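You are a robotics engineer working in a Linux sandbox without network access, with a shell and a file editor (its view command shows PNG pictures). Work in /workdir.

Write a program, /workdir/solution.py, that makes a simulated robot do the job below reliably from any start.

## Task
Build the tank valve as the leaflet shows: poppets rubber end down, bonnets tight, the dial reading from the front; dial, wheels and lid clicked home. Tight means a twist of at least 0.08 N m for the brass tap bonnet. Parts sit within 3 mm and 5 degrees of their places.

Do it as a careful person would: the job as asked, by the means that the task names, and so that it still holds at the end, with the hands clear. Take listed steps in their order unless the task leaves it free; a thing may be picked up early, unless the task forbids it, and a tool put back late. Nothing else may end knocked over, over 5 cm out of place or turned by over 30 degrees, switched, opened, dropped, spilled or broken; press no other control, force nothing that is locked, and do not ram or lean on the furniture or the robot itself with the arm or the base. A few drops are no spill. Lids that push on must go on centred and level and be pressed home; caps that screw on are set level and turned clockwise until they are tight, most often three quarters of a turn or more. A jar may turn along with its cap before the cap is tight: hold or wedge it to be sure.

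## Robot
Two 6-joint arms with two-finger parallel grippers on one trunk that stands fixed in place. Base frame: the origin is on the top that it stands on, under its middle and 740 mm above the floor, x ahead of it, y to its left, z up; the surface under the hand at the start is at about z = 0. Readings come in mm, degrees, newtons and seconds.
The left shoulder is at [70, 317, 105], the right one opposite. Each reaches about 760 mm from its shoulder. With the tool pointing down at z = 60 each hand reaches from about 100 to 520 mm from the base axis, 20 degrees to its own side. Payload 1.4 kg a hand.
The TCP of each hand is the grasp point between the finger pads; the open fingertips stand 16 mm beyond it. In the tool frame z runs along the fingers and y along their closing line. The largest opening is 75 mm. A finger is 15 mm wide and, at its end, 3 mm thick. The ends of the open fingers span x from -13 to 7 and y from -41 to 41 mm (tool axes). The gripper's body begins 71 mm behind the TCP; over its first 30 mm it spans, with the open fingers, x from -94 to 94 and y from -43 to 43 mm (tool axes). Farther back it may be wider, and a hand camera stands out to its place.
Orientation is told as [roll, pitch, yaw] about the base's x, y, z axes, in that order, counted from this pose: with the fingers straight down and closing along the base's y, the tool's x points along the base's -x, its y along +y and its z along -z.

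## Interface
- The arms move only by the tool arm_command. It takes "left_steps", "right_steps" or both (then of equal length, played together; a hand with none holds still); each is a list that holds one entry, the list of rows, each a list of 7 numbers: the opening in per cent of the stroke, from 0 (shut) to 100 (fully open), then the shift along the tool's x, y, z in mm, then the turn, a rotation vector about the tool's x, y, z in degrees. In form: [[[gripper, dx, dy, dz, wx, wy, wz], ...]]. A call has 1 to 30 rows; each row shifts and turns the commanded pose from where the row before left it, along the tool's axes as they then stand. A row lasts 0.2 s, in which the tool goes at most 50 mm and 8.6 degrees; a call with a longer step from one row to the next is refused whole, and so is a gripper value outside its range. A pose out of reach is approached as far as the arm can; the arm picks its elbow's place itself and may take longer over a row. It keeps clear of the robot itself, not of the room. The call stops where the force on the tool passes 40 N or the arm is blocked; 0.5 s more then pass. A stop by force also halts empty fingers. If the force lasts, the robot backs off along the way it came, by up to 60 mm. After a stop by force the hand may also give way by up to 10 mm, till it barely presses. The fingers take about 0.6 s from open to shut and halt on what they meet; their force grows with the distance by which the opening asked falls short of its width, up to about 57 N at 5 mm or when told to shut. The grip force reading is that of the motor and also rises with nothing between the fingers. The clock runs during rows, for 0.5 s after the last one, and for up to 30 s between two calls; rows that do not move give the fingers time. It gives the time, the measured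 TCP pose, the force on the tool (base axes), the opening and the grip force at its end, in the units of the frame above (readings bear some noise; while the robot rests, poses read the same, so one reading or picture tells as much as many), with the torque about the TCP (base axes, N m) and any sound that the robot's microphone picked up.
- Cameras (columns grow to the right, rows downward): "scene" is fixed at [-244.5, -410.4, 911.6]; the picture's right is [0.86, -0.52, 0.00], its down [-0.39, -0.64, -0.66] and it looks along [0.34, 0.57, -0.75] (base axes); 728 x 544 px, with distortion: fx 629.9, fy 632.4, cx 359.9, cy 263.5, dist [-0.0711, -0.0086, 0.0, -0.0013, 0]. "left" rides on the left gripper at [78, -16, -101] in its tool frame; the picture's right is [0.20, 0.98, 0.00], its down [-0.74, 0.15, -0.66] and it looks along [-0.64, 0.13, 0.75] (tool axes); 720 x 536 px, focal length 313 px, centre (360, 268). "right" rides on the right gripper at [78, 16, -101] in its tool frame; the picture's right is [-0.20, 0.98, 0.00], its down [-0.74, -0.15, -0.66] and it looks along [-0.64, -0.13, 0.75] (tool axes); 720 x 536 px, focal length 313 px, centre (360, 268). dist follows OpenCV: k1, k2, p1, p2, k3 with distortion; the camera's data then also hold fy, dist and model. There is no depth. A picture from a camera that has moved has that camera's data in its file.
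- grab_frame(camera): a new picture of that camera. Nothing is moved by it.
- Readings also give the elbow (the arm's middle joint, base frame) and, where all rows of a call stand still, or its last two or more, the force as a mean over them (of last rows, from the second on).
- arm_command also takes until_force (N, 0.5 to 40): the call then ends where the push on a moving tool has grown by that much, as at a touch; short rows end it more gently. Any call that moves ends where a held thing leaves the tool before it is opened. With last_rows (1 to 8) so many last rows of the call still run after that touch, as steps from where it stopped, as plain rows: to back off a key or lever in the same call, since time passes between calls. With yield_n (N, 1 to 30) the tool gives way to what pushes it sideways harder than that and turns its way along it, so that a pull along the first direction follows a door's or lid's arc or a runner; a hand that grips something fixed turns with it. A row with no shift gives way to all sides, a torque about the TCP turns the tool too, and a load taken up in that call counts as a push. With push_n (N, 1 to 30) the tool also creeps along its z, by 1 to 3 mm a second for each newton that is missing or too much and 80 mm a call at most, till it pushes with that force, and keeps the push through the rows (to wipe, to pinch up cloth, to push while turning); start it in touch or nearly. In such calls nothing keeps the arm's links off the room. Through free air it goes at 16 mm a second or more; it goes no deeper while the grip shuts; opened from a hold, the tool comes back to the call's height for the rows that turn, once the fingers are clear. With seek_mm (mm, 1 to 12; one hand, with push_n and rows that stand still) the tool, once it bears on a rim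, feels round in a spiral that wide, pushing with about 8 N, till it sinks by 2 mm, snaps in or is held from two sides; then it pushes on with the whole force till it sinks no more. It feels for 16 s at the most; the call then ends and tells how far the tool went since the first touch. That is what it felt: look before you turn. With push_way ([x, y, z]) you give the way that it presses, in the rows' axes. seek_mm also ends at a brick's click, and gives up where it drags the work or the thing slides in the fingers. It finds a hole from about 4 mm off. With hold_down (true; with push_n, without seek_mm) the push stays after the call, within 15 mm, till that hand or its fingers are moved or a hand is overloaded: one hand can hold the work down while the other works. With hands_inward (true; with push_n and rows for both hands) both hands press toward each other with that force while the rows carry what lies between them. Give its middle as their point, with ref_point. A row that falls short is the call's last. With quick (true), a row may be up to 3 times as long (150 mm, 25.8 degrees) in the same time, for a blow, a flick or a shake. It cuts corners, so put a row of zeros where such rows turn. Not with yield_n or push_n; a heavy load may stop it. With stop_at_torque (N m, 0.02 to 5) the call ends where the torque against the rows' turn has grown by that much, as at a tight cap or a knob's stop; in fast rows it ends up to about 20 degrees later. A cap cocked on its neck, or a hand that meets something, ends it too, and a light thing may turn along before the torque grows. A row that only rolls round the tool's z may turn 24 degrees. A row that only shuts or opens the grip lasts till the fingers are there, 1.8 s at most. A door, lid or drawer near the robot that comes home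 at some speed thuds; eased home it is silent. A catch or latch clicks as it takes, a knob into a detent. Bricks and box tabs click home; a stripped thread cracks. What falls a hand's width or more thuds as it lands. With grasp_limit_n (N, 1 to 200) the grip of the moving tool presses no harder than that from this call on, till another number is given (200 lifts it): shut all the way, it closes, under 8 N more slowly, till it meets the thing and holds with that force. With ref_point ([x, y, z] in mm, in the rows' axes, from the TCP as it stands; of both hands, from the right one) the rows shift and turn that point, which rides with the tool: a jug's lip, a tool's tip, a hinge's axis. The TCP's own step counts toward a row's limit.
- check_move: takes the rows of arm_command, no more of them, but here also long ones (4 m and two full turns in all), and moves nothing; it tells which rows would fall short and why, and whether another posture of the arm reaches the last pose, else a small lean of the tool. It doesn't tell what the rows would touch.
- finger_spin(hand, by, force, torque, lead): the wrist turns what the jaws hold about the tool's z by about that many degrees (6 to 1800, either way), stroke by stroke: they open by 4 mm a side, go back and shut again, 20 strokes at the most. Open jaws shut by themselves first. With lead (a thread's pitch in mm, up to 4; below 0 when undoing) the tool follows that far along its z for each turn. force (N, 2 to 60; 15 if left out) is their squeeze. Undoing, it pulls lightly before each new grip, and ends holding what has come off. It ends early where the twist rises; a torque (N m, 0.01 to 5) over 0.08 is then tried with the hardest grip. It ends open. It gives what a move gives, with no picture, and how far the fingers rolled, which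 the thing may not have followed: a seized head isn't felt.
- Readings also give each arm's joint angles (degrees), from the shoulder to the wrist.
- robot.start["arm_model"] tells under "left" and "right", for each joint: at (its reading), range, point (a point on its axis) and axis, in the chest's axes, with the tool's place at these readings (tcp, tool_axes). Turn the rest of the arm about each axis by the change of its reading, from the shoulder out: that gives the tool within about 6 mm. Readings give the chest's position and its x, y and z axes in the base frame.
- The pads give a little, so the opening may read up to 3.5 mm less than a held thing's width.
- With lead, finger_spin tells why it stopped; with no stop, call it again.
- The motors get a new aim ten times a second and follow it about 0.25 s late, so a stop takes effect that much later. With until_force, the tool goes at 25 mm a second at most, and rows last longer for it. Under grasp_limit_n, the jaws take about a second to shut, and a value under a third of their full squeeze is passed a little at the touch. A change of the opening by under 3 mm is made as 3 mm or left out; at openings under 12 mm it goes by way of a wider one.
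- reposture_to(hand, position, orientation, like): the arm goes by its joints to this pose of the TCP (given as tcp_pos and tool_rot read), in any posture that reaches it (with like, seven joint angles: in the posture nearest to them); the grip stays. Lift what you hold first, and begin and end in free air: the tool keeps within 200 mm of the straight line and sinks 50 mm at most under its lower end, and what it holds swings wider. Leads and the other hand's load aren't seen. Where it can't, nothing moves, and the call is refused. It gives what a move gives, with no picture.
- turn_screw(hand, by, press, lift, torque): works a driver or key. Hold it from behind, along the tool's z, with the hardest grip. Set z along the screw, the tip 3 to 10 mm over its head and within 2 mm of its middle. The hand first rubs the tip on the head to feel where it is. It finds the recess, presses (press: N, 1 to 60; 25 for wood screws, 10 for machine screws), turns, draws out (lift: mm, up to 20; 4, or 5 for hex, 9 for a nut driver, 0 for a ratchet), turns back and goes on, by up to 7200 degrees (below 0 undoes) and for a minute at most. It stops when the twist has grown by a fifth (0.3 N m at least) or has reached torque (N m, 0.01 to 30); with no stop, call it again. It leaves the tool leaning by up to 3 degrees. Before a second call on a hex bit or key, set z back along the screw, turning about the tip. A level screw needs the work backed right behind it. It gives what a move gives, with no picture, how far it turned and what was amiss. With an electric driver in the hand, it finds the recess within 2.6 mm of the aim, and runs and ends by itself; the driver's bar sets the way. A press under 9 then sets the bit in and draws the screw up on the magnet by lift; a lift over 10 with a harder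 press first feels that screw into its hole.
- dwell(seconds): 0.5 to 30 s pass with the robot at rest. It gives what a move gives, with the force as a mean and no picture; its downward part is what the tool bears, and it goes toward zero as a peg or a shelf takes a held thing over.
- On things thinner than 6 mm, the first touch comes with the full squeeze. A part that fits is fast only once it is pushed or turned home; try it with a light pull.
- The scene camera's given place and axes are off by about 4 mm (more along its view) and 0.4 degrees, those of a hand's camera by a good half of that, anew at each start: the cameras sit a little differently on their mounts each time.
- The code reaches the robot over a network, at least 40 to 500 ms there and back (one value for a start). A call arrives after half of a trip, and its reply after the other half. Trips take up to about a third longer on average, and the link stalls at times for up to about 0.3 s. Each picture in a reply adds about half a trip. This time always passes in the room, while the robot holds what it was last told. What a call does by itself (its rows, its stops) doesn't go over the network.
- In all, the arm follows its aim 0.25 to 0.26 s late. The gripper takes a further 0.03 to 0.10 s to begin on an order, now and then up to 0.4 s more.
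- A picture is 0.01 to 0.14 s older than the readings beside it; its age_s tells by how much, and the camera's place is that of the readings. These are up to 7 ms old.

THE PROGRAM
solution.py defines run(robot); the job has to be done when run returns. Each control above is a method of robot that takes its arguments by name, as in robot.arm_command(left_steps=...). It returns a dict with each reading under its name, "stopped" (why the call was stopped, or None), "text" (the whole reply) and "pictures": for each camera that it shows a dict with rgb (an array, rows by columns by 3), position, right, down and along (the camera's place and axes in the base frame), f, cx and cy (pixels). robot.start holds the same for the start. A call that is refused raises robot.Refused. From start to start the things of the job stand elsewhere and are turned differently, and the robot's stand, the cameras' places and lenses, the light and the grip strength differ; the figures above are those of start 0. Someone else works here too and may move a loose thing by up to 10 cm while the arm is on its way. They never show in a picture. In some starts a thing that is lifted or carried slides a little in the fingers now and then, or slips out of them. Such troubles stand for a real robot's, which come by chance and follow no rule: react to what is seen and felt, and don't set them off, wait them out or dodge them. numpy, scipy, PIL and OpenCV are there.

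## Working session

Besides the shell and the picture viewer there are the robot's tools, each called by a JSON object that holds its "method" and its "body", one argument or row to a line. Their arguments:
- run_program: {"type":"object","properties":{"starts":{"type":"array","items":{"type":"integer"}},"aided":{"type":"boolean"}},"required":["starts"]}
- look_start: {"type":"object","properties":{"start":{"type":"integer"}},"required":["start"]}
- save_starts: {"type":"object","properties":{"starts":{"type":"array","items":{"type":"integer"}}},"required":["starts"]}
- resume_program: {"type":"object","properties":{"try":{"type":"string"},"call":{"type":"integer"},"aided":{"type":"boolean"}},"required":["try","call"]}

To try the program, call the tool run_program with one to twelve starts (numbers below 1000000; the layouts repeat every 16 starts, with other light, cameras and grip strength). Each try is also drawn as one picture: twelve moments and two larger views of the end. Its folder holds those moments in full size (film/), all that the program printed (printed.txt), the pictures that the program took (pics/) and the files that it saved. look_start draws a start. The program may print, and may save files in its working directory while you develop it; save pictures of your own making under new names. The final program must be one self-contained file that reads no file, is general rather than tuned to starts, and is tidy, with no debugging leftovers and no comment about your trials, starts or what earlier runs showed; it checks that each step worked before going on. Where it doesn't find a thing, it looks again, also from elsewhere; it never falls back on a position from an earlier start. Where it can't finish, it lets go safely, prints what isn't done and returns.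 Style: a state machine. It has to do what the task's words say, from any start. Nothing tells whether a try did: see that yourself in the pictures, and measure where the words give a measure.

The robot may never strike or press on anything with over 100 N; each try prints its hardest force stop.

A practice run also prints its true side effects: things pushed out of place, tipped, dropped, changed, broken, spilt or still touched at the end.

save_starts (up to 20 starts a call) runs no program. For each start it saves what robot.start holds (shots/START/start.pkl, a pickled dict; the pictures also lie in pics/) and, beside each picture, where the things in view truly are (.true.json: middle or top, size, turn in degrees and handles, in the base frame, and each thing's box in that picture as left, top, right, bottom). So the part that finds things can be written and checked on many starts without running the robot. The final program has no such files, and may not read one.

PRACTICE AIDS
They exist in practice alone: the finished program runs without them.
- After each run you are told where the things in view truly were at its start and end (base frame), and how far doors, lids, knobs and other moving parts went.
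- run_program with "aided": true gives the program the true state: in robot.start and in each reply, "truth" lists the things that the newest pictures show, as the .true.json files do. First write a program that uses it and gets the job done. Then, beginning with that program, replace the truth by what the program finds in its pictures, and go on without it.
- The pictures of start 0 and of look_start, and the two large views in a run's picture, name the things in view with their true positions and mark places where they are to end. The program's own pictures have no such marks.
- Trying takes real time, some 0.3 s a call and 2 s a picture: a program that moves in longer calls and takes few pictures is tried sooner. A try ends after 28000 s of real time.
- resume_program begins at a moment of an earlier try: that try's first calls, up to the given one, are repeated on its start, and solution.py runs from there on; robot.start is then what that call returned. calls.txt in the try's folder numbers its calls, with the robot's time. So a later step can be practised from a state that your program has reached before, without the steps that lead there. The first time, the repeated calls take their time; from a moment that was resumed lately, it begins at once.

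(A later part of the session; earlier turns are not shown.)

```bash
cd /workdir && cat src/c_parts.py src/d_vision.py
```

```text
# --------------------------------------------------------------------------------------
# The valve and its parts. A part's frame has its origin under its middle as it stands.
# The valve's x points from its front to its back, its y to the left.
# --------------------------------------------------------------------------------------

TANK_TOP, WELL_TOP, TAP_TOP, HOUSING_HEIGHT = 40.0, 73.0, 77.0, 76.0
WELL = (-22.0, 0.0)
LEFT_TAP, RIGHT_TAP = (14.0, 27.0), (14.0, -27.0)
WALL_MIDDLE = 66.7      # of the housing, from its centre
POPPET_HOLES, POPPET_HOLE_FLOOR = (-20.0, 20.0), 10.0


@dataclass(eq=False)
class Grip:
    spot: np.ndarray    # the tool's axes at the middle of the pinch, in the part's frame
    bite: float         # how far the fingertips reach beyond the spot
    width: float
    cost: float

    @property
    def tool(self):
        return self.spot @ pose((0, 0, self.bite - FINGERTIP))


def pinches(spot, width, yaws, bites=(4.0,), lean=60, cost=0.0):
    """Grips with a level closing line, turned about the part's z and tilted about that line."""
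    return [Grip(pose(spot, rot_z(yaw) @ rot_y(tilt) @ DOWNWARD), bite, width,
                 cost + 3 * rank + min(abs(tilt), 60) ** 2 / 400)
            for yaw in yaws for tilt in np.arange(-lean, lean + 1, 7.5) for rank, bite in enumerate(bites)]


def on_side(radius, length):
    return pose((0, 0, radius), rot_y(90)) @ pose((0, 0, -length / 2))


def upside_down(height):
    return pose((0, 0, height), rot_y(180))


@dataclass(eq=False)
class Kind:
    name: str
    paint: str
    shape: Shape
    period: float = 360.0       # its outline repeats after this turn about its z; 0 if it is round
    grips: list = field(default_factory=list)
    tumbles: tuple = ()         # how else than upright it can lie on the bench
    squeeze: float = 30.0

    @property
    def rests(self):
        return (np.eye(4), *self.tumbles)


@dataclass(eq=False)
class Thing:
    kind: Kind
    pose: np.ndarray
    seated: bool = False
    doubt: float = 0.0      # how far it may be from that pose

    @property
    def middle(self):
        return carry(self.pose, self.kind.shape.middle)


VALVE = Kind("valve", "red", Shape(
    [bar(100.6, 1.7, 19.6, drawn="low high"), bar(100.5, 19.6, 36.75, top=95.9, drawn="high"),
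     box(-50, 50, -50, 50, TANK_TOP, 44.8, drawn="low high"),
     Solid(square(50, 44.8), square(47.5, 48), drawn="high"),
     bar(44, 48, 61), bar(16.9, 61, WELL_TOP, *WELL)]
    + [bar(12.4, 61, TAP_TOP, *tap) for tap in (LEFT_TAP, RIGHT_TAP)]
    + [box(25, 42, y - 6, y + 6, 63, 75, drawn="") for _, y in (LEFT_TAP, RIGHT_TAP)]
    + [bar(4.1, 48, 51.2, x, y, drawn="high") for x in (-39, 39) for y in (-39, 39)]
    + [box(-16, 16, -126, 126, 0, 10, drawn="")],
    [closed(circle(10.1, WELL_TOP, *WELL))]
    + [closed(circle(8.1, TAP_TOP, *tap)) for tap in (LEFT_TAP, RIGHT_TAP)]))

LEAFLET = Kind("leaflet", "white", Shape(
    [Solid(rectangle(-96, 96, -210, 210, 0), rectangle(38, 40, -210, 210, 265), drawn="")],
    [closed(np.array([(-96, -210, 0), (-96, 210, 0), (38, 210, 265), (38, -210, 265)], float))]
    + [np.array([(-96, y, 0), (96, y, 0)], float) for y in (-210, 210)]))

STAND = Kind("robot's stand", "black", Shape(
    [bar(60, 0, 110), bar(32, 110, 560), bar(120, 560, 760, 20)]
    + [solid for y in (-300, 300) for solid in (box(26, 100, y - 101, y + 101, 0, 6), bar(45, 6, 125, 65, y))]))

BLOCK = Kind("drilled block", "brown", Shape(
    [box(-39.8, 39.8, -25.85, 25.85, 0.2, 21.85)], [closed(circle(7, 21.85, x)) for x in POPPET_HOLES]), 180)

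POPPET = Kind("poppet", "steel", Shape(
    [bar(5.85, 0.5, 2, drawn="low", paint="black"), bar(5.9, 2, 26.75, paint="mirror"),
     bar(5.9, 26.75, 27.65, top=5, drawn="high")]),
    0, pinches((0, 0, 22), 12, range(0, 360, 15), (4, 0), 120), (on_side(6, 28),), 20)

BONNET = Kind("bonnet", "brass", Shape(
    [bar(7.8, 0.7, 6.65, drawn="low sides"),
     Solid(ring(12.6, 6.65, corners=6, phase=30), ring(12.6, 18.2, corners=6, phase=30)),
     bar(10.1, 18.2, 21, drawn="high"), bar(4.6, 21, 30.6, drawn="low sides", paint="mirror"),
     bar(4.6, 30.6, 31.7, top=3.8, drawn="high", paint="steel")]),
    60, pinches((0, 0, 13.5), 22, range(30, 360, 60)) + pinches((0, 0, 13), 25, (0, 180), (4, 1), 120, 10),
    (on_side(11, 32),))

ROTOR = Kind("rotor", "black", Shape([bar(9.95, 0.5, 19.7), bar(2.85, 0.4, 19.8, drawn="low high", paint="gleam")]),
             0, pinches((0, 0, 15), 20, range(0, 360, 15), (4, 1), 150), (on_side(10, 20),), 20)

DIAL = Kind("dial", "black", Shape(
    [bar(17.7, 0, 13.4, drawn="low sides"), bar(17.7, 13.4, 14.9, top=16.2, drawn="high"),
     bar(16, 14, 14.95, drawn="", paint="white")]),
    0, pinches((0, 0, 9), 36, range(0, 360, 15), (4, 1), 150), (on_side(18, 15), upside_down(15)))

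WHEEL_SHAPE = Shape([bar(15.7, 6, 15.9, drawn=""), bar(8, 0, 6, drawn="low sides")],
                    [closed(fluted(17, z, 1.2)) for z in (6, 14.5)])
RED_WHEEL, GREEN_WHEEL = (
    Kind(colour + " wheel", colour, WHEEL_SHAPE, 30, pinches((0, 0, 11), 33, range(0, 360, 15), (4, 1), 150),
         (on_side(16.5, 22), upside_down(16))) for colour in ("red", "green"))


def housing_shape(outer=68.3, inner=65.3, top=75.3, floor=2.7, hole=50.6, slot=15.65, sill=37.3):
    solids = []
    for frame in (flat(0, 0), flat(0, 0, 0, 180)):
        solids += [solid.moved(frame) for solid in (
            box(inner, outer, -outer, outer, 0, top, ""), box(-slot, slot, inner, outer, 0, sill, ""),
            box(-outer, -slot, inner, outer, 0, top, ""), box(slot, outer, inner, outer, 0, top, ""),
            box(hole, inner, -inner, inner, 0, floor, ""), box(-inner, inner, hole, inner, 0, floor, ""))]
    lines = [closed(square(*loop)) for loop in ((outer, 0), (inner, floor), (hole, floor), (hole, 0))]
    for half, bottom in ((outer, 0), (inner, floor)):
        rim = [(-half, top), (-slot, top), (-slot, sill), (slot, sill), (slot, top), (half, top)]
        for side in (-half, half):
            lines += [np.array([(x, side, z) for x, z in leg]) for leg in zip(rim, rim[1:])]
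            lines += [np.array([(side, -half, top), (side, half, top)])]
            lines += [np.array([(x, side, bottom), (x, side, top)]) for x in (-half, half)]
    return Shape(solids, lines)


HOUSING = Kind("housing", "yellow", housing_shape(), 180, [
    grip for side in (-WALL_MIDDLE, WALL_MIDDLE) for grip in
    pinches((side, 0, 60), 3, (90, 270), (8,))
    + pinches((-38, side, 60), 3, (0, 180), (8,), cost=4) + pinches((38, side, 60), 3, (0, 180), (8,), cost=4)],
    squeeze=57)


def stub_shape(faces=(-16.25, -13, -9.5, -6.2), half=19.9, web=15, top=37.7, end=15.25):
    """A plate with a groove round it, and a tube that points along x."""
    axis = pose((0, 0, 20), rot_y(90))
    solids = [box(*faces[:2], -half, half, 0, top, ""), box(*faces[1:3], -web, web, 4, top, ""),
              box(*faces[2:], -half, half, 0, top, ""), bar(12.8, faces[3], end, drawn="high sides").moved(axis),
              box(faces[3], 5.8, -3, 3, 0, 7.6)]
    side = [(faces[0], half), (faces[1], half), (faces[1], web), (faces[2], web), (faces[2], half), (faces[3], half)]
    rim = closed(np.array([(x, y, top) for x, y in side] + [(x, -y, top) for x, y in side[::-1]]))
    lines = [rim[i:i + 2] for i in range(len(rim) - 1)]
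    lines += [np.array([(x, y, 0), (x, y, top)]) for x in faces for y in (-half, half)]
    lines += [np.array([(x, -half, 0), (x, half, 0)]) for x in faces[::3]]
    return Shape(solids, lines + [carry(axis, closed(circle(9.7, x))) for x in (faces[0], end)])


STUB = Kind("hose stub", "black", stub_shape(), 360,
            pinches((-11.2, 0, 31.5), 40, (0, 180), lean=120) + pinches((-0.5, 0, 30), 31.5, (90, 270), (5,), cost=3)
            + pinches((4, 0, 20), 26, (0, 180), (5,), 120, 5),
            (pose((0, 0, 16.25), rot_y(-90)) @ pose((0, 0, -19)),))

LID = Kind("lid", "yellow", Shape(
    [box(-68.2, 68.2, -68.2, 68.2, 6, 10.4, "high", "clear"), box(-64, 64, -64, 64, 0, 6, "", "clear"),
     bar(18.1, 9, 26.9, drawn="")]
    + [box(63.3, 68, -68, 68, 9, 10.3, "", "steel").moved(flat(0, 0, 0, yaw)) for yaw in range(0, 360, 90)],
    [closed(line) for line in (square(63.05, 10.4), fluted(19, 9.3, 0.75, 15), fluted(19, 24.85, 0.75, 15),
                               fluted(17, 27, 0.75, 15))]),
    90, pinches((0, 0, 20), 37, range(0, 360, 30), (5, 2)), squeeze=57)

LOOSE_THINGS = {HOUSING: 1, LID: 1, BLOCK: 1, DIAL: 1, RED_WHEEL: 1, GREEN_WHEEL: 1,
                BONNET: 2, STUB: 2, ROTOR: 1, POPPET: 2}


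@dataclass(eq=False)
class Step:
    """One part's way into its place. Heights are those of the part's origin over the bench."""
    title: str
    kind: Kind
    place: tuple        # in the valve's frame
    clear: float        # from this height it goes straight down
    mouth: float        # here it meets what it goes into
    release: float      # down to here the fingers lead it
    home: float
    yaws: tuple = tuple(range(0, 360, 15))
    base: Kind = VALVE  # what it is lined up with
    press: float = 0.0  # the force that clicks it home

    def seat(self, base, height, yaw=0.0):
        """A pose straight over the place, given the pose of the base."""
        return base @ flat(*self.place, height - TANK_TOP * (self.base is HOUSING), yaw)


HOUSING_TOP = TANK_TOP + HOUSING_HEIGHT
SIDES = (("left", LEFT_TAP, 1), ("right", RIGHT_TAP, -1))
LEAFLET_STEPS = (
    [Step(name + " poppet", POPPET, tap, 100, TAP_TOP, 62, 62) for name, tap, _ in SIDES]
    + [Step(name + " bonnet", BONNET, tap, 110, 90, TAP_TOP, 72) for name, tap, _ in SIDES]
    + [Step("rotor", ROTOR, WELL, 103, WELL_TOP, 65, 61.7),
       Step("dial", DIAL, WELL, 108, 82, 75.5, 74.3, (0,), press=30),
       Step("red wheel", RED_WHEEL, LEFT_TAP, 122, 104, 95, 93, press=30),
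       Step("green wheel", GREEN_WHEEL, RIGHT_TAP, 122, 104, 95, 93, press=30),
       Step("housing", HOUSING, (0, 0), 122, 48, TANK_TOP, TANK_TOP, (0, 180))]
    + [Step(name + " hose stub", STUB, (0, sign * (WALL_MIDDLE + 11.25)), 132, HOUSING_TOP, 82, 78,
            (90 * sign,), HOUSING) for name, _, sign in SIDES]
    + [Step("lid", LID, (0, 0), 134, HOUSING_TOP, 111, 109.3, (0, 90, 180, 270), HOUSING, 30)])

# --------------------------------------------------------------------------------------
# Pictures, and fitting a shape's edges to them.
# --------------------------------------------------------------------------------------

class View:
    """A picture with its lens, the camera's pose, and the things that block the sight."""

    def __init__(self, picture):
        self.rgb = np.asarray(picture["rgb"])
        self.image = cv2.GaussianBlur(self.rgb.astype(np.float32), (0, 0), 0.6)
        self.focal = np.array([picture["f"], picture.get("fy", picture["f"])], float)
        self.centre = np.array([picture["cx"], picture["cy"]], float)
        self.bend = np.asarray(picture.get("dist", np.zeros(5)), float)
        left, _, right = np.linalg.svd(np.c_[picture["right"], picture["down"], picture["along"]])
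        self.camera = pose(picture["position"], left @ right)
        self.joints = None      # of the arm that took it
        self.hand = []          # what blocks the sight: (shape, pose in the camera's frame, margin)
        self.screens = []       # the same for things on the bench
        self.maps = {}
        self.tones = None       # its colours as against those of the bench

    def pixels(self, points):
        """Where points given in the camera's frame fall."""
        plane = points[..., :2] / np.maximum(points[..., 2:], 1.0)
        if self.bend.any():
            k1, k2, p1, p2, k3 = self.bend
            x, y = plane[..., 0], plane[..., 1]
            r2 = np.minimum(x * x + y * y, 1.5)
            gain = 1 + r2 * (k1 + r2 * (k2 + r2 * k3))
            plane = np.stack([x * gain + 2 * p1 * x * y + p2 * (r2 + 2 * x * x),
                              y * gain + p1 * (r2 + 2 * y * y) + 2 * p2 * x * y], axis=-1)
        return plane * self.focal + self.centre

    def project(self, points):
        return self.pixels(carry(inverse(self.camera), points))

    def rays(self, pixels):
        matrix = np.array([[self.focal[0], 0, self.centre[0]],
                           [0, self.focal[1], self.centre[1]], [0, 0, 1]])
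        plane = cv2.undistortPoints(np.reshape(pixels, (-1, 1, 2)).astype(float), matrix, self.bend)
        return np.c_[plane[:, 0], np.ones(len(plane))] @ self.camera[:3, :3].T

    def on_level(self, pixels, height):
        """Where the pixels' rays meet the level plane at a height."""
        rays, eye = self.rays(pixels), self.camera[:3, 3]
        return eye + rays * (height - eye[2]) / np.minimum(rays[:, 2:], -1e-3)

    def inside(self, pixels, border=3):
        size = np.array(self.rgb.shape[1::-1])
        return ((pixels >= border) & (pixels <= size - 1 - border)).all(axis=-1)

    def shows(self, points):
        """Which points, given in the camera's frame, are in the picture and not blocked."""
        clear = self.inside(self.pixels(points)) & (points[:, 2] > 20)
        for shape, frame, margin in self.hand + self.screens:
            local = inverse(frame)
            clear[clear] = ~shape.hides(carry(local, points[clear]), local[:3, 3], margin)
        return clear

    def sample(self, pixels, image=None):
        image = self.image if image is None else image
        grid = pixels.reshape(len(pixels), -1, 2).astype(np.float32)
        values = cv2.remap(image, grid, None, cv2.INTER_LINEAR, borderMode=cv2.BORDER_REPLICATE)
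        return values.reshape(pixels.shape[:-1] + image.shape[2:])

    def outline(self, shape, placed, gap=3.0):
        """The edge points of a shape (placed in the camera's frame), their pixels and normals."""
        eye = inverse(placed)[:3, 3]
        scale = norm(eye - shape.middle) / self.focal[0]
        points, directions = shape.edges(eye, gap * scale)
        seen = self.shows(carry(placed, points))
        points, directions = points[seen], directions[seen]
        pixels = self.pixels(carry(placed, points))
        along = self.pixels(carry(placed, points + 0.1 * scale * directions)) - pixels
        keep = np.linalg.norm(along, axis=1) > 0.03
        return points[keep], pixels[keep], unit(along[keep]) @ np.array([[0, 1], [-1, 0]])

    def nearest_edges(self, pixels, normals, reach):
        """How far along each normal the likeliest edge lies, and its contrast."""
        offsets = np.arange(-reach - 1.5, reach + 1.6, 0.5)
        sideways = normals @ np.array([[0, 1], [-1, 0]])
        grid = (pixels[:, None, None] + offsets[:, None, None] * normals[:, None, None]
                + np.array([-1.4, 0, 1.4])[:, None] * sideways[:, None, None])
        profile = self.sample(grid).mean(axis=2)
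        slope = np.linalg.norm(profile[:, 2:] - profile[:, :-2], axis=2)
        contrast = slope / np.sqrt(profile[:, 1:-1].mean(axis=2) + 15)
        before, here, after = slope[:, :-2], slope[:, 1:-1], slope[:, 2:]
        offsets, contrast = offsets[2:-2], contrast[:, 1:-1]
        merit = np.where((here >= before) & (here > after), contrast, 0)
        merit = np.minimum(merit, 3.0) * np.exp(-0.5 * (offsets / (0.7 * reach)) ** 2)
        best = (np.arange(len(pixels)), merit.argmax(axis=1))
        bend = np.minimum(before[best] - 2 * here[best] + after[best], -1e-6)
        fine = np.clip(0.25 * (before[best] - after[best]) / bend, -0.25, 0.25)
        return offsets[best[1]] + fine, np.where(merit[best] > 0, contrast[best], 0)


@dataclass
class Fit:
    pose: np.ndarray
    quality: float              # share of the outline that has an edge on it
    points: int
    information: np.ndarray     # about a step in the shape's own frame, from the edges alone


def fit_shape(shape, start, sights, slack, reaches=(8, 5, 3, 2, 1.5), gap=3.0):
    """Move a shape from a first pose until its edges lie on those in the pictures.

    sights: pairs of a view and its camera's pose. slack: how far the pose may be expected
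    to be from the first one, as six numbers in the shape's frame or as their covariance.
    """
    slack = np.asarray(slack, float)
    prior = np.diag(slack ** -2.0) if slack.ndim == 1 else np.linalg.inv(slack)
    current = start
    for reach in reaches:
        slopes, misses, contrasts = [], [], []
        for view, camera in sights:
            placed = inverse(camera) @ current
            points, pixels, normals = view.outline(shape, placed, gap)
            if len(points) < 4:
                continue
            miss, contrast = view.nearest_edges(pixels, normals, reach)
            slopes.append(np.stack([
                np.sum((view.pixels(carry(placed @ from_step(step), points)) - pixels) * normals, 1)
                for step in 0.01 * np.eye(6)], axis=1) / 0.01)
            misses.append(miss)
            contrasts.append(contrast)
        if sum(map(len, misses)) < 12:
            return Fit(start, 0.0, 0, np.zeros((6, 6)))
        slope, miss, contrast = np.vstack(slopes), np.concatenate(misses), np.concatenate(contrasts)
        trust = np.clip((contrast - 0.2) / 0.8, 0, 1) / 0.9 ** 2
        step, away = np.zeros(6), to_step(inverse(start) @ current)
        for width in np.linspace(1.0, 0.3, 6) * reach:
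            weight = trust / (1 + ((miss - slope @ step) / width) ** 2) ** 2
            information = slope.T @ (slope * weight[:, None])
            step = np.linalg.solve(information + prior, slope.T @ (weight * miss) - prior @ away)
        current = current @ from_step(step)
    on_edge = np.clip((contrast - 0.2) / 0.4, 0, 1) * np.exp(-0.5 * ((miss - slope @ step) / 0.8) ** 2)
    return Fit(current, float(on_edge.mean()), len(miss), information)


def edge_maps(view, spread):
    """For eight directions of the normal: how clear an edge lies near each pixel."""
    if spread not in view.maps:
        image = cv2.GaussianBlur(view.image, (0, 0), 0.7)
        scale = 1 / np.sqrt(image.mean(axis=2) + 15)
        dx, dy = (cv2.Sobel(image, cv2.CV_32F, *order, scale=0.125) for order in ((1, 0), (0, 1)))
        xx, xy, yy = (np.sum(a * b, axis=2) * scale ** 2 for a, b in ((dx, dx), (dx, dy), (dy, dy)))
        strength = np.clip((np.sqrt(xx + yy) - 0.12) / 0.6, 0, 1)
        kernel = cv2.getStructuringElement(cv2.MORPH_ELLIPSE, (2 * spread + 1,) * 2)
        maps = []
        for angle in np.arange(8) * np.pi / 8:
            c, s = math.cos(angle), math.sin(angle)
            share = (c * c * xx + 2 * c * s * xy + s * s * yy) / (xx + yy + 1e-9)
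            plain = cv2.dilate((strength * share ** 3).astype(np.float32), kernel)
            maps.append(cv2.GaussianBlur(plain, (0, 0), 0.5 * spread + 0.3))
        view.maps[spread] = np.array(maps)
    return view.maps[spread]


def search_shape(view, shape, poses, shifts, keep=3, spread=2):
    """Try a shape at the poses, each with every shift, and return the best few as (score, pose)."""
    maps, to_camera, found = edge_maps(view, spread), inverse(view.camera), []
    height, width = maps.shape[1:]
    moves = shifts @ to_camera[:3, :3].T
    for start in poses:
        points, _, normals = view.outline(shape, to_camera @ start, gap=5.0)
        if len(points) < 10:
            continue
        thin = slice(None, None, 1 + len(points) // 200)
        points, normals = points[thin], normals[thin]
        bins = np.round(np.arctan2(normals[:, 1], normals[:, 0]) * 8 / np.pi).astype(int) % 8
        pixels = np.round(view.pixels(carry(to_camera @ start, points) + moves[:, None])).astype(int)
        scores = maps[bins, np.clip(pixels[..., 1], 0, height - 1),
                      np.clip(pixels[..., 0], 0, width - 1)].mean(axis=1)
        found.append((float(scores.max()), shifted(start, shifts[scores.argmax()])))
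    return sorted(found, key=lambda item: -item[0])[:keep]


def level_shifts(reach, step, heights=(0.0,)):
    span = np.arange(-(reach // step), reach // step + 1) * step
    return np.array([(x, y, z) for x in span for y in span for z in heights
                     if math.hypot(x, y) <= reach + 1e-6], float)
```

```bash
cd /workdir && cat src/e_robot.py src/f_arm.py
```

```text
# --------------------------------------------------------------------------------------
# The robot's build. side is +1 for the right arm and -1 for the left one. Joint angles are
# rows of six; most functions take many rows at once.
# --------------------------------------------------------------------------------------

JOINT_LOW = np.array([-148.0, -88, 17, -88, 2, -118])
JOINT_HIGH = np.array([173.0, 118, 175, 88, 178, 118])
HOME = np.array([0.0, 25, 73, 82, 90, 0])
UPPER_ARM, FOREARM, FOREARM_RISE, WRIST_LINK = 264.0, 245.0, 60.0, 74.0
SHOULDER = np.array([20.0, 0.0, 105.0])
WRIST_TO_TOOL = pose(rotation=rot_y(90)) @ pose((44.0, 0.0, 166.3))
STROKE = 75.0

# Sections of a finger: z in the tool's frame, x of its back edge, and its thickness.
FINGER = np.array([(16, -7, 3), (-12, -28, 8), (-35, -52, 17), (-55, -75, 25.5), (-71, -92, 26)])
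FINGER_FRONT = 6.5
# The edges of the right hand's shut fingers that its camera sees: outer outline, inner back edge.
FINGER_EDGES = {
    -1: ([(6.28, -2.64, 13.12), (6.31, -6.54, -11.27), (6.37, -22.6, -50.12), (5.44, -23.43, -68.53)],
         [(-6.78, 0.66, 14.82), (-50.16, -2.11, -33.59)]),
    1: ([(5.59, 3.99, 12.46), (6.43, 8.01, -13.4), (6.26, 25.44, -54.92), (6.3, 25.35, -62.9)],
        [(1.79, -0.97, 11.15), (-65.59, 3.54, -44.4)])}


def hinges(axis, angles):
    """Poses that turn about one of the axes."""
    angles = np.radians(angles)
    frames = np.tile(np.eye(4), (len(angles), 1, 1))
    i, j = (axis + 1) % 3, (axis + 2) % 3
    frames[:, i, i] = frames[:, j, j] = np.cos(angles)
    frames[:, j, i] = np.sin(angles)
    frames[:, i, j] = -frames[:, j, i]
    return frames


def foot(side):
    return pose((60.0, -300.0 * side, 0.0))


def links(side, joints):
    """The poses of upper arm, forearm, wrist link, roll motor and tool."""
    q = np.atleast_2d(joints).T
    upper = foot(side) @ hinges(2, side * q[0]) @ pose(SHOULDER) @ hinges(1, q[1])
    fore = upper @ pose((0, 0, UPPER_ARM)) @ hinges(1, q[2] - 90)
    wrist = fore @ pose((FOREARM, 0, FOREARM_RISE)) @ hinges(1, q[3])
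    motor = wrist @ pose((WRIST_LINK, 0, 0)) @ hinges(2, side * (90 - q[4]))
    return upper, fore, wrist, motor, motor @ hinges(0, side * q[5]) @ WRIST_TO_TOOL


def solve_joints(side, tools):
    """The joint angles that give the tool's poses; NaN where the arm is too short."""
    wrist = inverse(foot(side)) @ np.reshape(tools, (-1, 4, 4)) @ inverse(WRIST_TO_TOOL)
    swing = np.degrees(np.arctan2(wrist[:, 1, 3], wrist[:, 0, 3]))
    m = pose(-SHOULDER) @ hinges(2, -swing) @ wrist
    pitch = np.arctan2(-m[:, 2, 0], m[:, 0, 0])
    out, up = m[:, 0, 3] - WRIST_LINK * np.cos(pitch), m[:, 2, 3] + WRIST_LINK * np.sin(pitch)
    span, lower = np.hypot(out, up), math.hypot(FOREARM, FOREARM_RISE)
    with np.errstate(invalid="ignore"):
        lean = np.arctan2(out, up) - np.arccos((UPPER_ARM ** 2 + span ** 2 - lower ** 2)
                                               / (2 * UPPER_ARM * span))
        bend = math.atan2(FOREARM_RISE, FOREARM) + np.arccos(
            (span ** 2 - UPPER_ARM ** 2 - lower ** 2) / (2 * UPPER_ARM * lower))
    sway, roll = np.arcsin(np.clip(m[:, 1, 0], -1, 1)), np.arctan2(-m[:, 1, 2], m[:, 1, 1])
    return np.c_[side * swing, np.degrees(np.c_[lean, bend, pitch + np.pi / 2 - lean - bend,
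                                                np.pi / 2 - side * sway, side * roll])]


def sag(joints):
    """By how much the joints give under the arm's weight, beyond what their motors tell."""
    q = np.radians(np.atleast_2d(joints).T)
    pitch, none = q[1] + q[2] + q[3] - np.pi / 2, np.zeros_like(q[0])
    return np.c_[none, 0.3 * np.sin(q[1]), none, 0.56 * np.cos(pitch),
                 0.53 * np.sin(pitch) * np.cos(q[4]), none]


def joint_room(joints):
    """How far the joints are from their nearest limit."""
    return np.nan_to_num(np.minimum(joints - JOINT_LOW, JOINT_HIGH - joints).min(axis=-1), nan=-90)


def camera_mount(side):
    along, right = unit([-0.6435, -0.1325 * side, 0.754]), np.array([-0.2035 * side, 0.979, 0])
    right = unit(right - along * (along @ right))
    return pose((78, 16 * side, -101), np.c_[right, np.cross(along, right), along])


def finger_edges(side, width):
    lines = [(np.array(line) + (0, sign * width / 2, 0)) * (1, side, 1)
             for sign, pair in FINGER_EDGES.items() for line in pair]
    legs = [line[i:i + 2] for line in lines for i in range(len(line) - 1)]
    return Shape([box(-1, 1, -1, 1, -21, -20, drawn="")], legs)


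@functools.lru_cache(maxsize=None)
def gripper_shape(width):
    """What the gripper hides from its camera."""
    solids = [box(-92, 12, -66, 66, -101, -71)]
    for sign in (-1, 1):
        cuts = [rectangle(back, FINGER_FRONT, sign * width / 2, sign * (width / 2 + thickness), z)
                for z, back, thickness in FINGER]
        solids += [Solid(*pair) for pair in zip(cuts, cuts[1:])]
    return Shape(solids)


@functools.lru_cache(maxsize=None)
def gripper_balls(side, width):
    """Balls (x, y, z, radius) that fill the gripper, in the tool's frame."""
    balls = []
    for z in (14.5, 8, 1, -7, -15, -25, -37, -52, -66):
        back, thickness = (np.interp(-z, -FINGER[:, 0], FINGER[:, k]) for k in (1, 2))
        radius = thickness / 2
        count = math.ceil((FINGER_FRONT - back - thickness) / max(5, 1.3 * radius)) + 1
        balls += [(x, sign * (width / 2 + radius), z, radius) for sign in (-1, 1)
                  for x in np.linspace(back + radius, FINGER_FRONT - radius, count)]
    balls += [(-87, y, -60, 7) for y in np.linspace(-43, 43, 7)]
    balls += [(x, y, -86, 16) for x in (-78, -55, -30, -6) for y in (-30, 0, 30)]
    balls += [(-44, 0, z, 33) for z in (-115, -145, -170)]
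    balls += [(x, 0.2 * x * side, -109, 6) for x in (0, 15, 30, 45, 60)]
    cube = [(x, y, z) for x in (-6, 6) for y in (-6, 6) for z in (-18, -6)]
    balls += [(*point, 8) for point in carry(camera_mount(side), cube)]
    return np.array(balls, float)


LINK_BALLS = [np.array(balls, float) for balls in (
    [(0, 0, z, 45) for z in range(0, 265, 53)],
    [(x, 0, FOREARM_RISE, 38) for x in range(20, 246, 45)],
    [(35, 0, 0, 36), (WRIST_LINK, 0, 68, 42)],
    [(0, 0, 0, 36)])]


def place_balls(frames, balls):
    """The balls carried by each of the frames: an array of frames by balls by four."""
    centres = balls[:, :3] @ frames[:, :3, :3].transpose(0, 2, 1) + frames[:, None, :3, 3]
    return np.concatenate([centres, np.broadcast_to(balls[:, 3:], centres.shape[:2] + (1,))], axis=2)


# --------------------------------------------------------------------------------------
# One arm: its calls to the robot, and the errors of its readings.
# --------------------------------------------------------------------------------------

class Setback(Exception):
    """A step did not go as planned."""


@dataclass
class Load:
    thing: Thing
    grip: Grip
    pose: np.ndarray    # in the tool's frame
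    width: float        # what the opening read when it was taken


class Arm:
    """Poses are true ones unless they are called readings. joints are what the motors tell."""

    def __init__(self, robot, name):
        self.robot, self.name = robot, name
        self.side = 1 if name == "right" else -1
        self.clicked = False    # whether a click was heard since this was last cleared
        self.note(robot.start)
        self.opening = STROKE
        self.offsets, self.mount, self.stand = np.zeros(6), camera_mount(self.side), np.eye(4)
        self.sightings = []     # of the valve: joints, the camera in the valve's frame, weights
        self.tcp_seen = None    # in the camera's frame
        self.load = None

    def note(self, reply):
        rotation = Rotation.from_euler("xyz", reply[self.name + "_tool_rot"], degrees=True)
        self.reading = pose(reply[self.name + "_tcp_pos"], rotation.as_matrix() @ DOWNWARD)
        self.joints = np.delete(np.array(reply[self.name + "_joint angles"], float), 2)
        finer = solve_joints(self.side, self.reading)[0]
        if np.abs(finer - self.joints).max() < 1:
            self.joints = finer
        self.width = float(reply[self.name + "_grip_width"])
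        self.force = np.array(reply[self.name + "_contact_force"], float)
        self.told = reply.get("text", "")
        self.clicked |= "snap" in self.told or "click" in self.told

    def frames(self, joints):
        joints = joints + self.offsets
        return [self.stand @ frame for frame in links(self.side, joints + sag(joints))]

    def joints_for(self, tools):
        joints = solve_joints(self.side, inverse(self.stand) @ np.asarray(tools))
        return joints - sag(joints) - self.offsets

    @property
    def tool(self):
        return self.frames(self.joints)[-1][0]

    @property
    def camera(self):
        return self.tool @ self.mount

    @property
    def slipped(self):
        return self.width < self.load.width - max(2.0, 0.2 * self.load.width)

    def look(self):
        view = View(self.robot.grab_frame(camera=self.name)["pictures"][self.name])
        view.camera, view.joints = self.camera, self.joints
        if self.load:
            self.load.thing.pose = self.tool @ self.load.pose
        view.hand = [(gripper_shape(round(self.width)), inverse(self.mount), 1.5)]
        return view

    # Calibration ----------------------------------------------------------------------

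    def find_fingers(self):
        """See where the camera sits on the hand, from the outline of the open fingers."""
        view, nominal = self.look(), camera_mount(self.side)
        view.camera, view.hand = nominal, []
        shape = finger_edges(self.side, self.width)
        depths = [pose(nominal[:3, 2] * depth) for depth in range(-9, 10, 2)]
        (_, start), = search_shape(view, shape, depths, level_shifts(6, 0.6) @ nominal[:3, :3].T, 1)
        fit = fit_shape(shape, start, [(view, nominal)], [5, 5, 5, .1, .1, .1], (4, 3, 2, 1.5))
        if fit.quality > 0.55:
            self.tcp_seen = carry(inverse(nominal), fit.pose[:3, 3])
        return self.tcp_seen is not None

    def assume(self, errors, tilt):
        """Take on errors of the joints' zeros, the camera's mount and the foot. The foot's shift
        is told by the error that it leaves at the home pose, where the readings are about true."""
        self.offsets, self.mount = errors[:6], camera_mount(self.side) @ from_step(errors[6:12])
        self.stand = pose(rotation=turn(np.r_[tilt + errors[15:17], 0]))
        home = links(self.side, HOME)[-1][0, :3, 3] + errors[12:15]
        self.stand = shifted(self.stand, home - self.frames(HOME)[-1][0, :3, 3])

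    def misses(self, valve):
        """What the arm's errors leave unexplained of all that its camera saw, in spreads."""
        found = [] if self.tcp_seen is None else (inverse(self.mount)[:3, 3] - self.tcp_seen) / 0.25
        if not self.sightings:
            return found
        joints, seen, weights = map(np.array, zip(*self.sightings))
        off = seen @ np.linalg.inv(self.frames(joints)[-1] @ self.mount) @ valve
        steps = np.c_[off[:, :3, 3], Rotation.from_matrix(off[:, :3, :3]).as_rotvec(degrees=True)]
        return np.r_[found, np.einsum("nij,nj->ni", weights, steps).ravel()]

    # Moves ----------------------------------------------------------------------------

    def send(self, readings, **options):
        """Command the poses, one a row. Returns why the robot stopped early, if it did."""
        rows = [[100 * self.opening / STROKE] + to_step(inverse(before) @ after).round(3).tolist()
                for before, after in zip([self.reading] + readings, readings)]
        for part in np.array_split(rows, math.ceil(len(rows) / 30)):
            reply = self.robot.arm_command(**{self.name + "_steps": [part.tolist()]}, **options)
            self.note(reply)
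            if reply["stopped"]:
                break
        if self.load and self.slipped:
            raise Setback(f"the {self.load.thing.kind.name} has slipped out of the fingers")
        return reply["stopped"]

    def follow(self, waypoints):
        """Go through rows of joint angles, evenly in between, and ease in and out."""
        path = joint_path([self.joints, *waypoints], 1.0)
        tools = links(self.side, path)[-1]
        turns = np.einsum("nij,nij->n", tools[1:, :3, :3], tools[:-1, :3, :3])
        effort = np.maximum(np.linalg.norm(np.diff(tools[:, :3, 3], axis=0), axis=1) / 40,
                            np.degrees(np.arccos(np.clip((turns - 1) / 2, -1, 1))) / 7.5)
        effort = np.r_[0, np.cumsum(effort + 1e-6)] * (1.6 if self.load else 1.0)
        paces = np.r_[0.4, 0.7, np.ones(max(0, math.ceil(effort[-1] - 1.9))), 0.55, 0.25]
        marks = np.cumsum(paces) / paces.sum() * effort[-1]
        rows = np.stack([np.interp(marks, effort, column) for column in path.T], axis=1)
        return self.send(list(links(self.side, rows)[-1]))

    def reaches(self, tool):
        return joint_room(self.joints_for(tool))[0] > 0

    def glide(self, tool, pace=15.0, **options):
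        """Go straight to a pose, by so many mm a row."""
        if not self.reaches(tool):
            raise Setback(f"the {self.name} arm cannot reach that pose")
        step = to_step(inverse(self.reading) @ links(self.side, self.joints_for(tool))[-1][0])
        count = max(1, math.ceil(max(norm(step[:3]) / pace, norm(step[3:]) / 5)))
        return self.send([self.reading @ from_step(step * k / count) for k in range(1, count + 1)],
                         **options)

    def settle(self, tool, point, within, tries=5):
        """Correct the hand's pose until a point of it is where it would be with the tool at that pose."""
        for _ in range(tries):
            if norm((carry(tool, point) - carry(self.tool, point)) * (1, 1, 0.3)) < within:
                break
            self.glide(tool)

    def rise(self, height, pace=8.0):
        """Go straight up, as far as the arm reaches."""
        while height > 3 and not self.reaches(raised(self.tool, height)):
            height -= 3
        if height > 3:
            self.glide(raised(self.tool, height), pace)

    def set_fingers(self, opening, **options):
        self.opening = float(np.clip(opening, 0, STROKE))
        return self.send([self.reading] * 3, **options)

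    def relax(self):
        """Give way to the force on the hand, so that it does not spring when it lets go."""
        for _ in range(3):
            if norm(self.force) > 4.5:
                self.glide(shifted(self.tool, self.force / 2.5), 3)

    def press(self, force):
        """Press straight down with a force and ease off again."""
        self.glide(raised(self.tool, -10 - force * 0.7), 2.5, until_force=force)
        self.relax()

    def spin(self, angle, torque, lead):
        """Screw down what is between the fingers. Returns whether the torque was reached."""
        self.note(self.robot.finger_spin(hand=self.name, by=angle, force=20, torque=torque, lead=lead))
        self.opening = self.width
        return "rose to the torque" in self.told


class Calibration:
    """The errors of both arms and the valve's place, as all sights of the valve show them."""

    ARM_SPREAD = [1.5, 1.5, 1.5, 4, 3, 4, 2, 2, 4, .3, .3, .3, 1.5, 1.5, 1.5, .25, .25]
    SPREAD = np.array([12, 12, 1.5, 1, 1.2] + 2 * ARM_SPREAD)      # valve, tilt, arms

    def __init__(self, arms, valve):
        self.arms, self.valve, self.first_pose = arms, valve, valve.pose
        self.errors = np.zeros(len(self.SPREAD))

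    def misses(self, errors):
        self.valve.pose = self.first_pose @ flat(errors[0], errors[1], 0, errors[2])
        for arm, own in zip(self.arms, errors[5:].reshape(2, -1)):
            arm.assume(own, errors[3:5])
        return np.concatenate([errors / self.SPREAD] + [arm.misses(self.valve.pose) for arm in self.arms])

    def add(self, arm, view, fit):
        spread = np.linalg.inv(fit.information + 1e-4 * np.eye(6)) + np.diag([.2] * 3 + [.01] * 3)
        arm.sightings.append((view.joints, inverse(fit.pose) @ view.camera,
                              np.linalg.cholesky(np.linalg.inv(spread)).T))
        self.errors = least_squares(self.misses, self.errors, loss="soft_l1", f_scale=2.0,
                                    x_scale=self.SPREAD, ftol=1e-3).x
        self.misses(self.errors)


def joint_path(waypoints, spacing):
    """Rows of joint angles along straight legs, at most a spacing apart."""
    legs = [np.linspace(a, b, math.ceil(np.abs(b - a).max() / spacing) + 1)[1:]
            for a, b in zip(waypoints, waypoints[1:])]
    return np.vstack([waypoints[0], *legs, waypoints[-1]])
```

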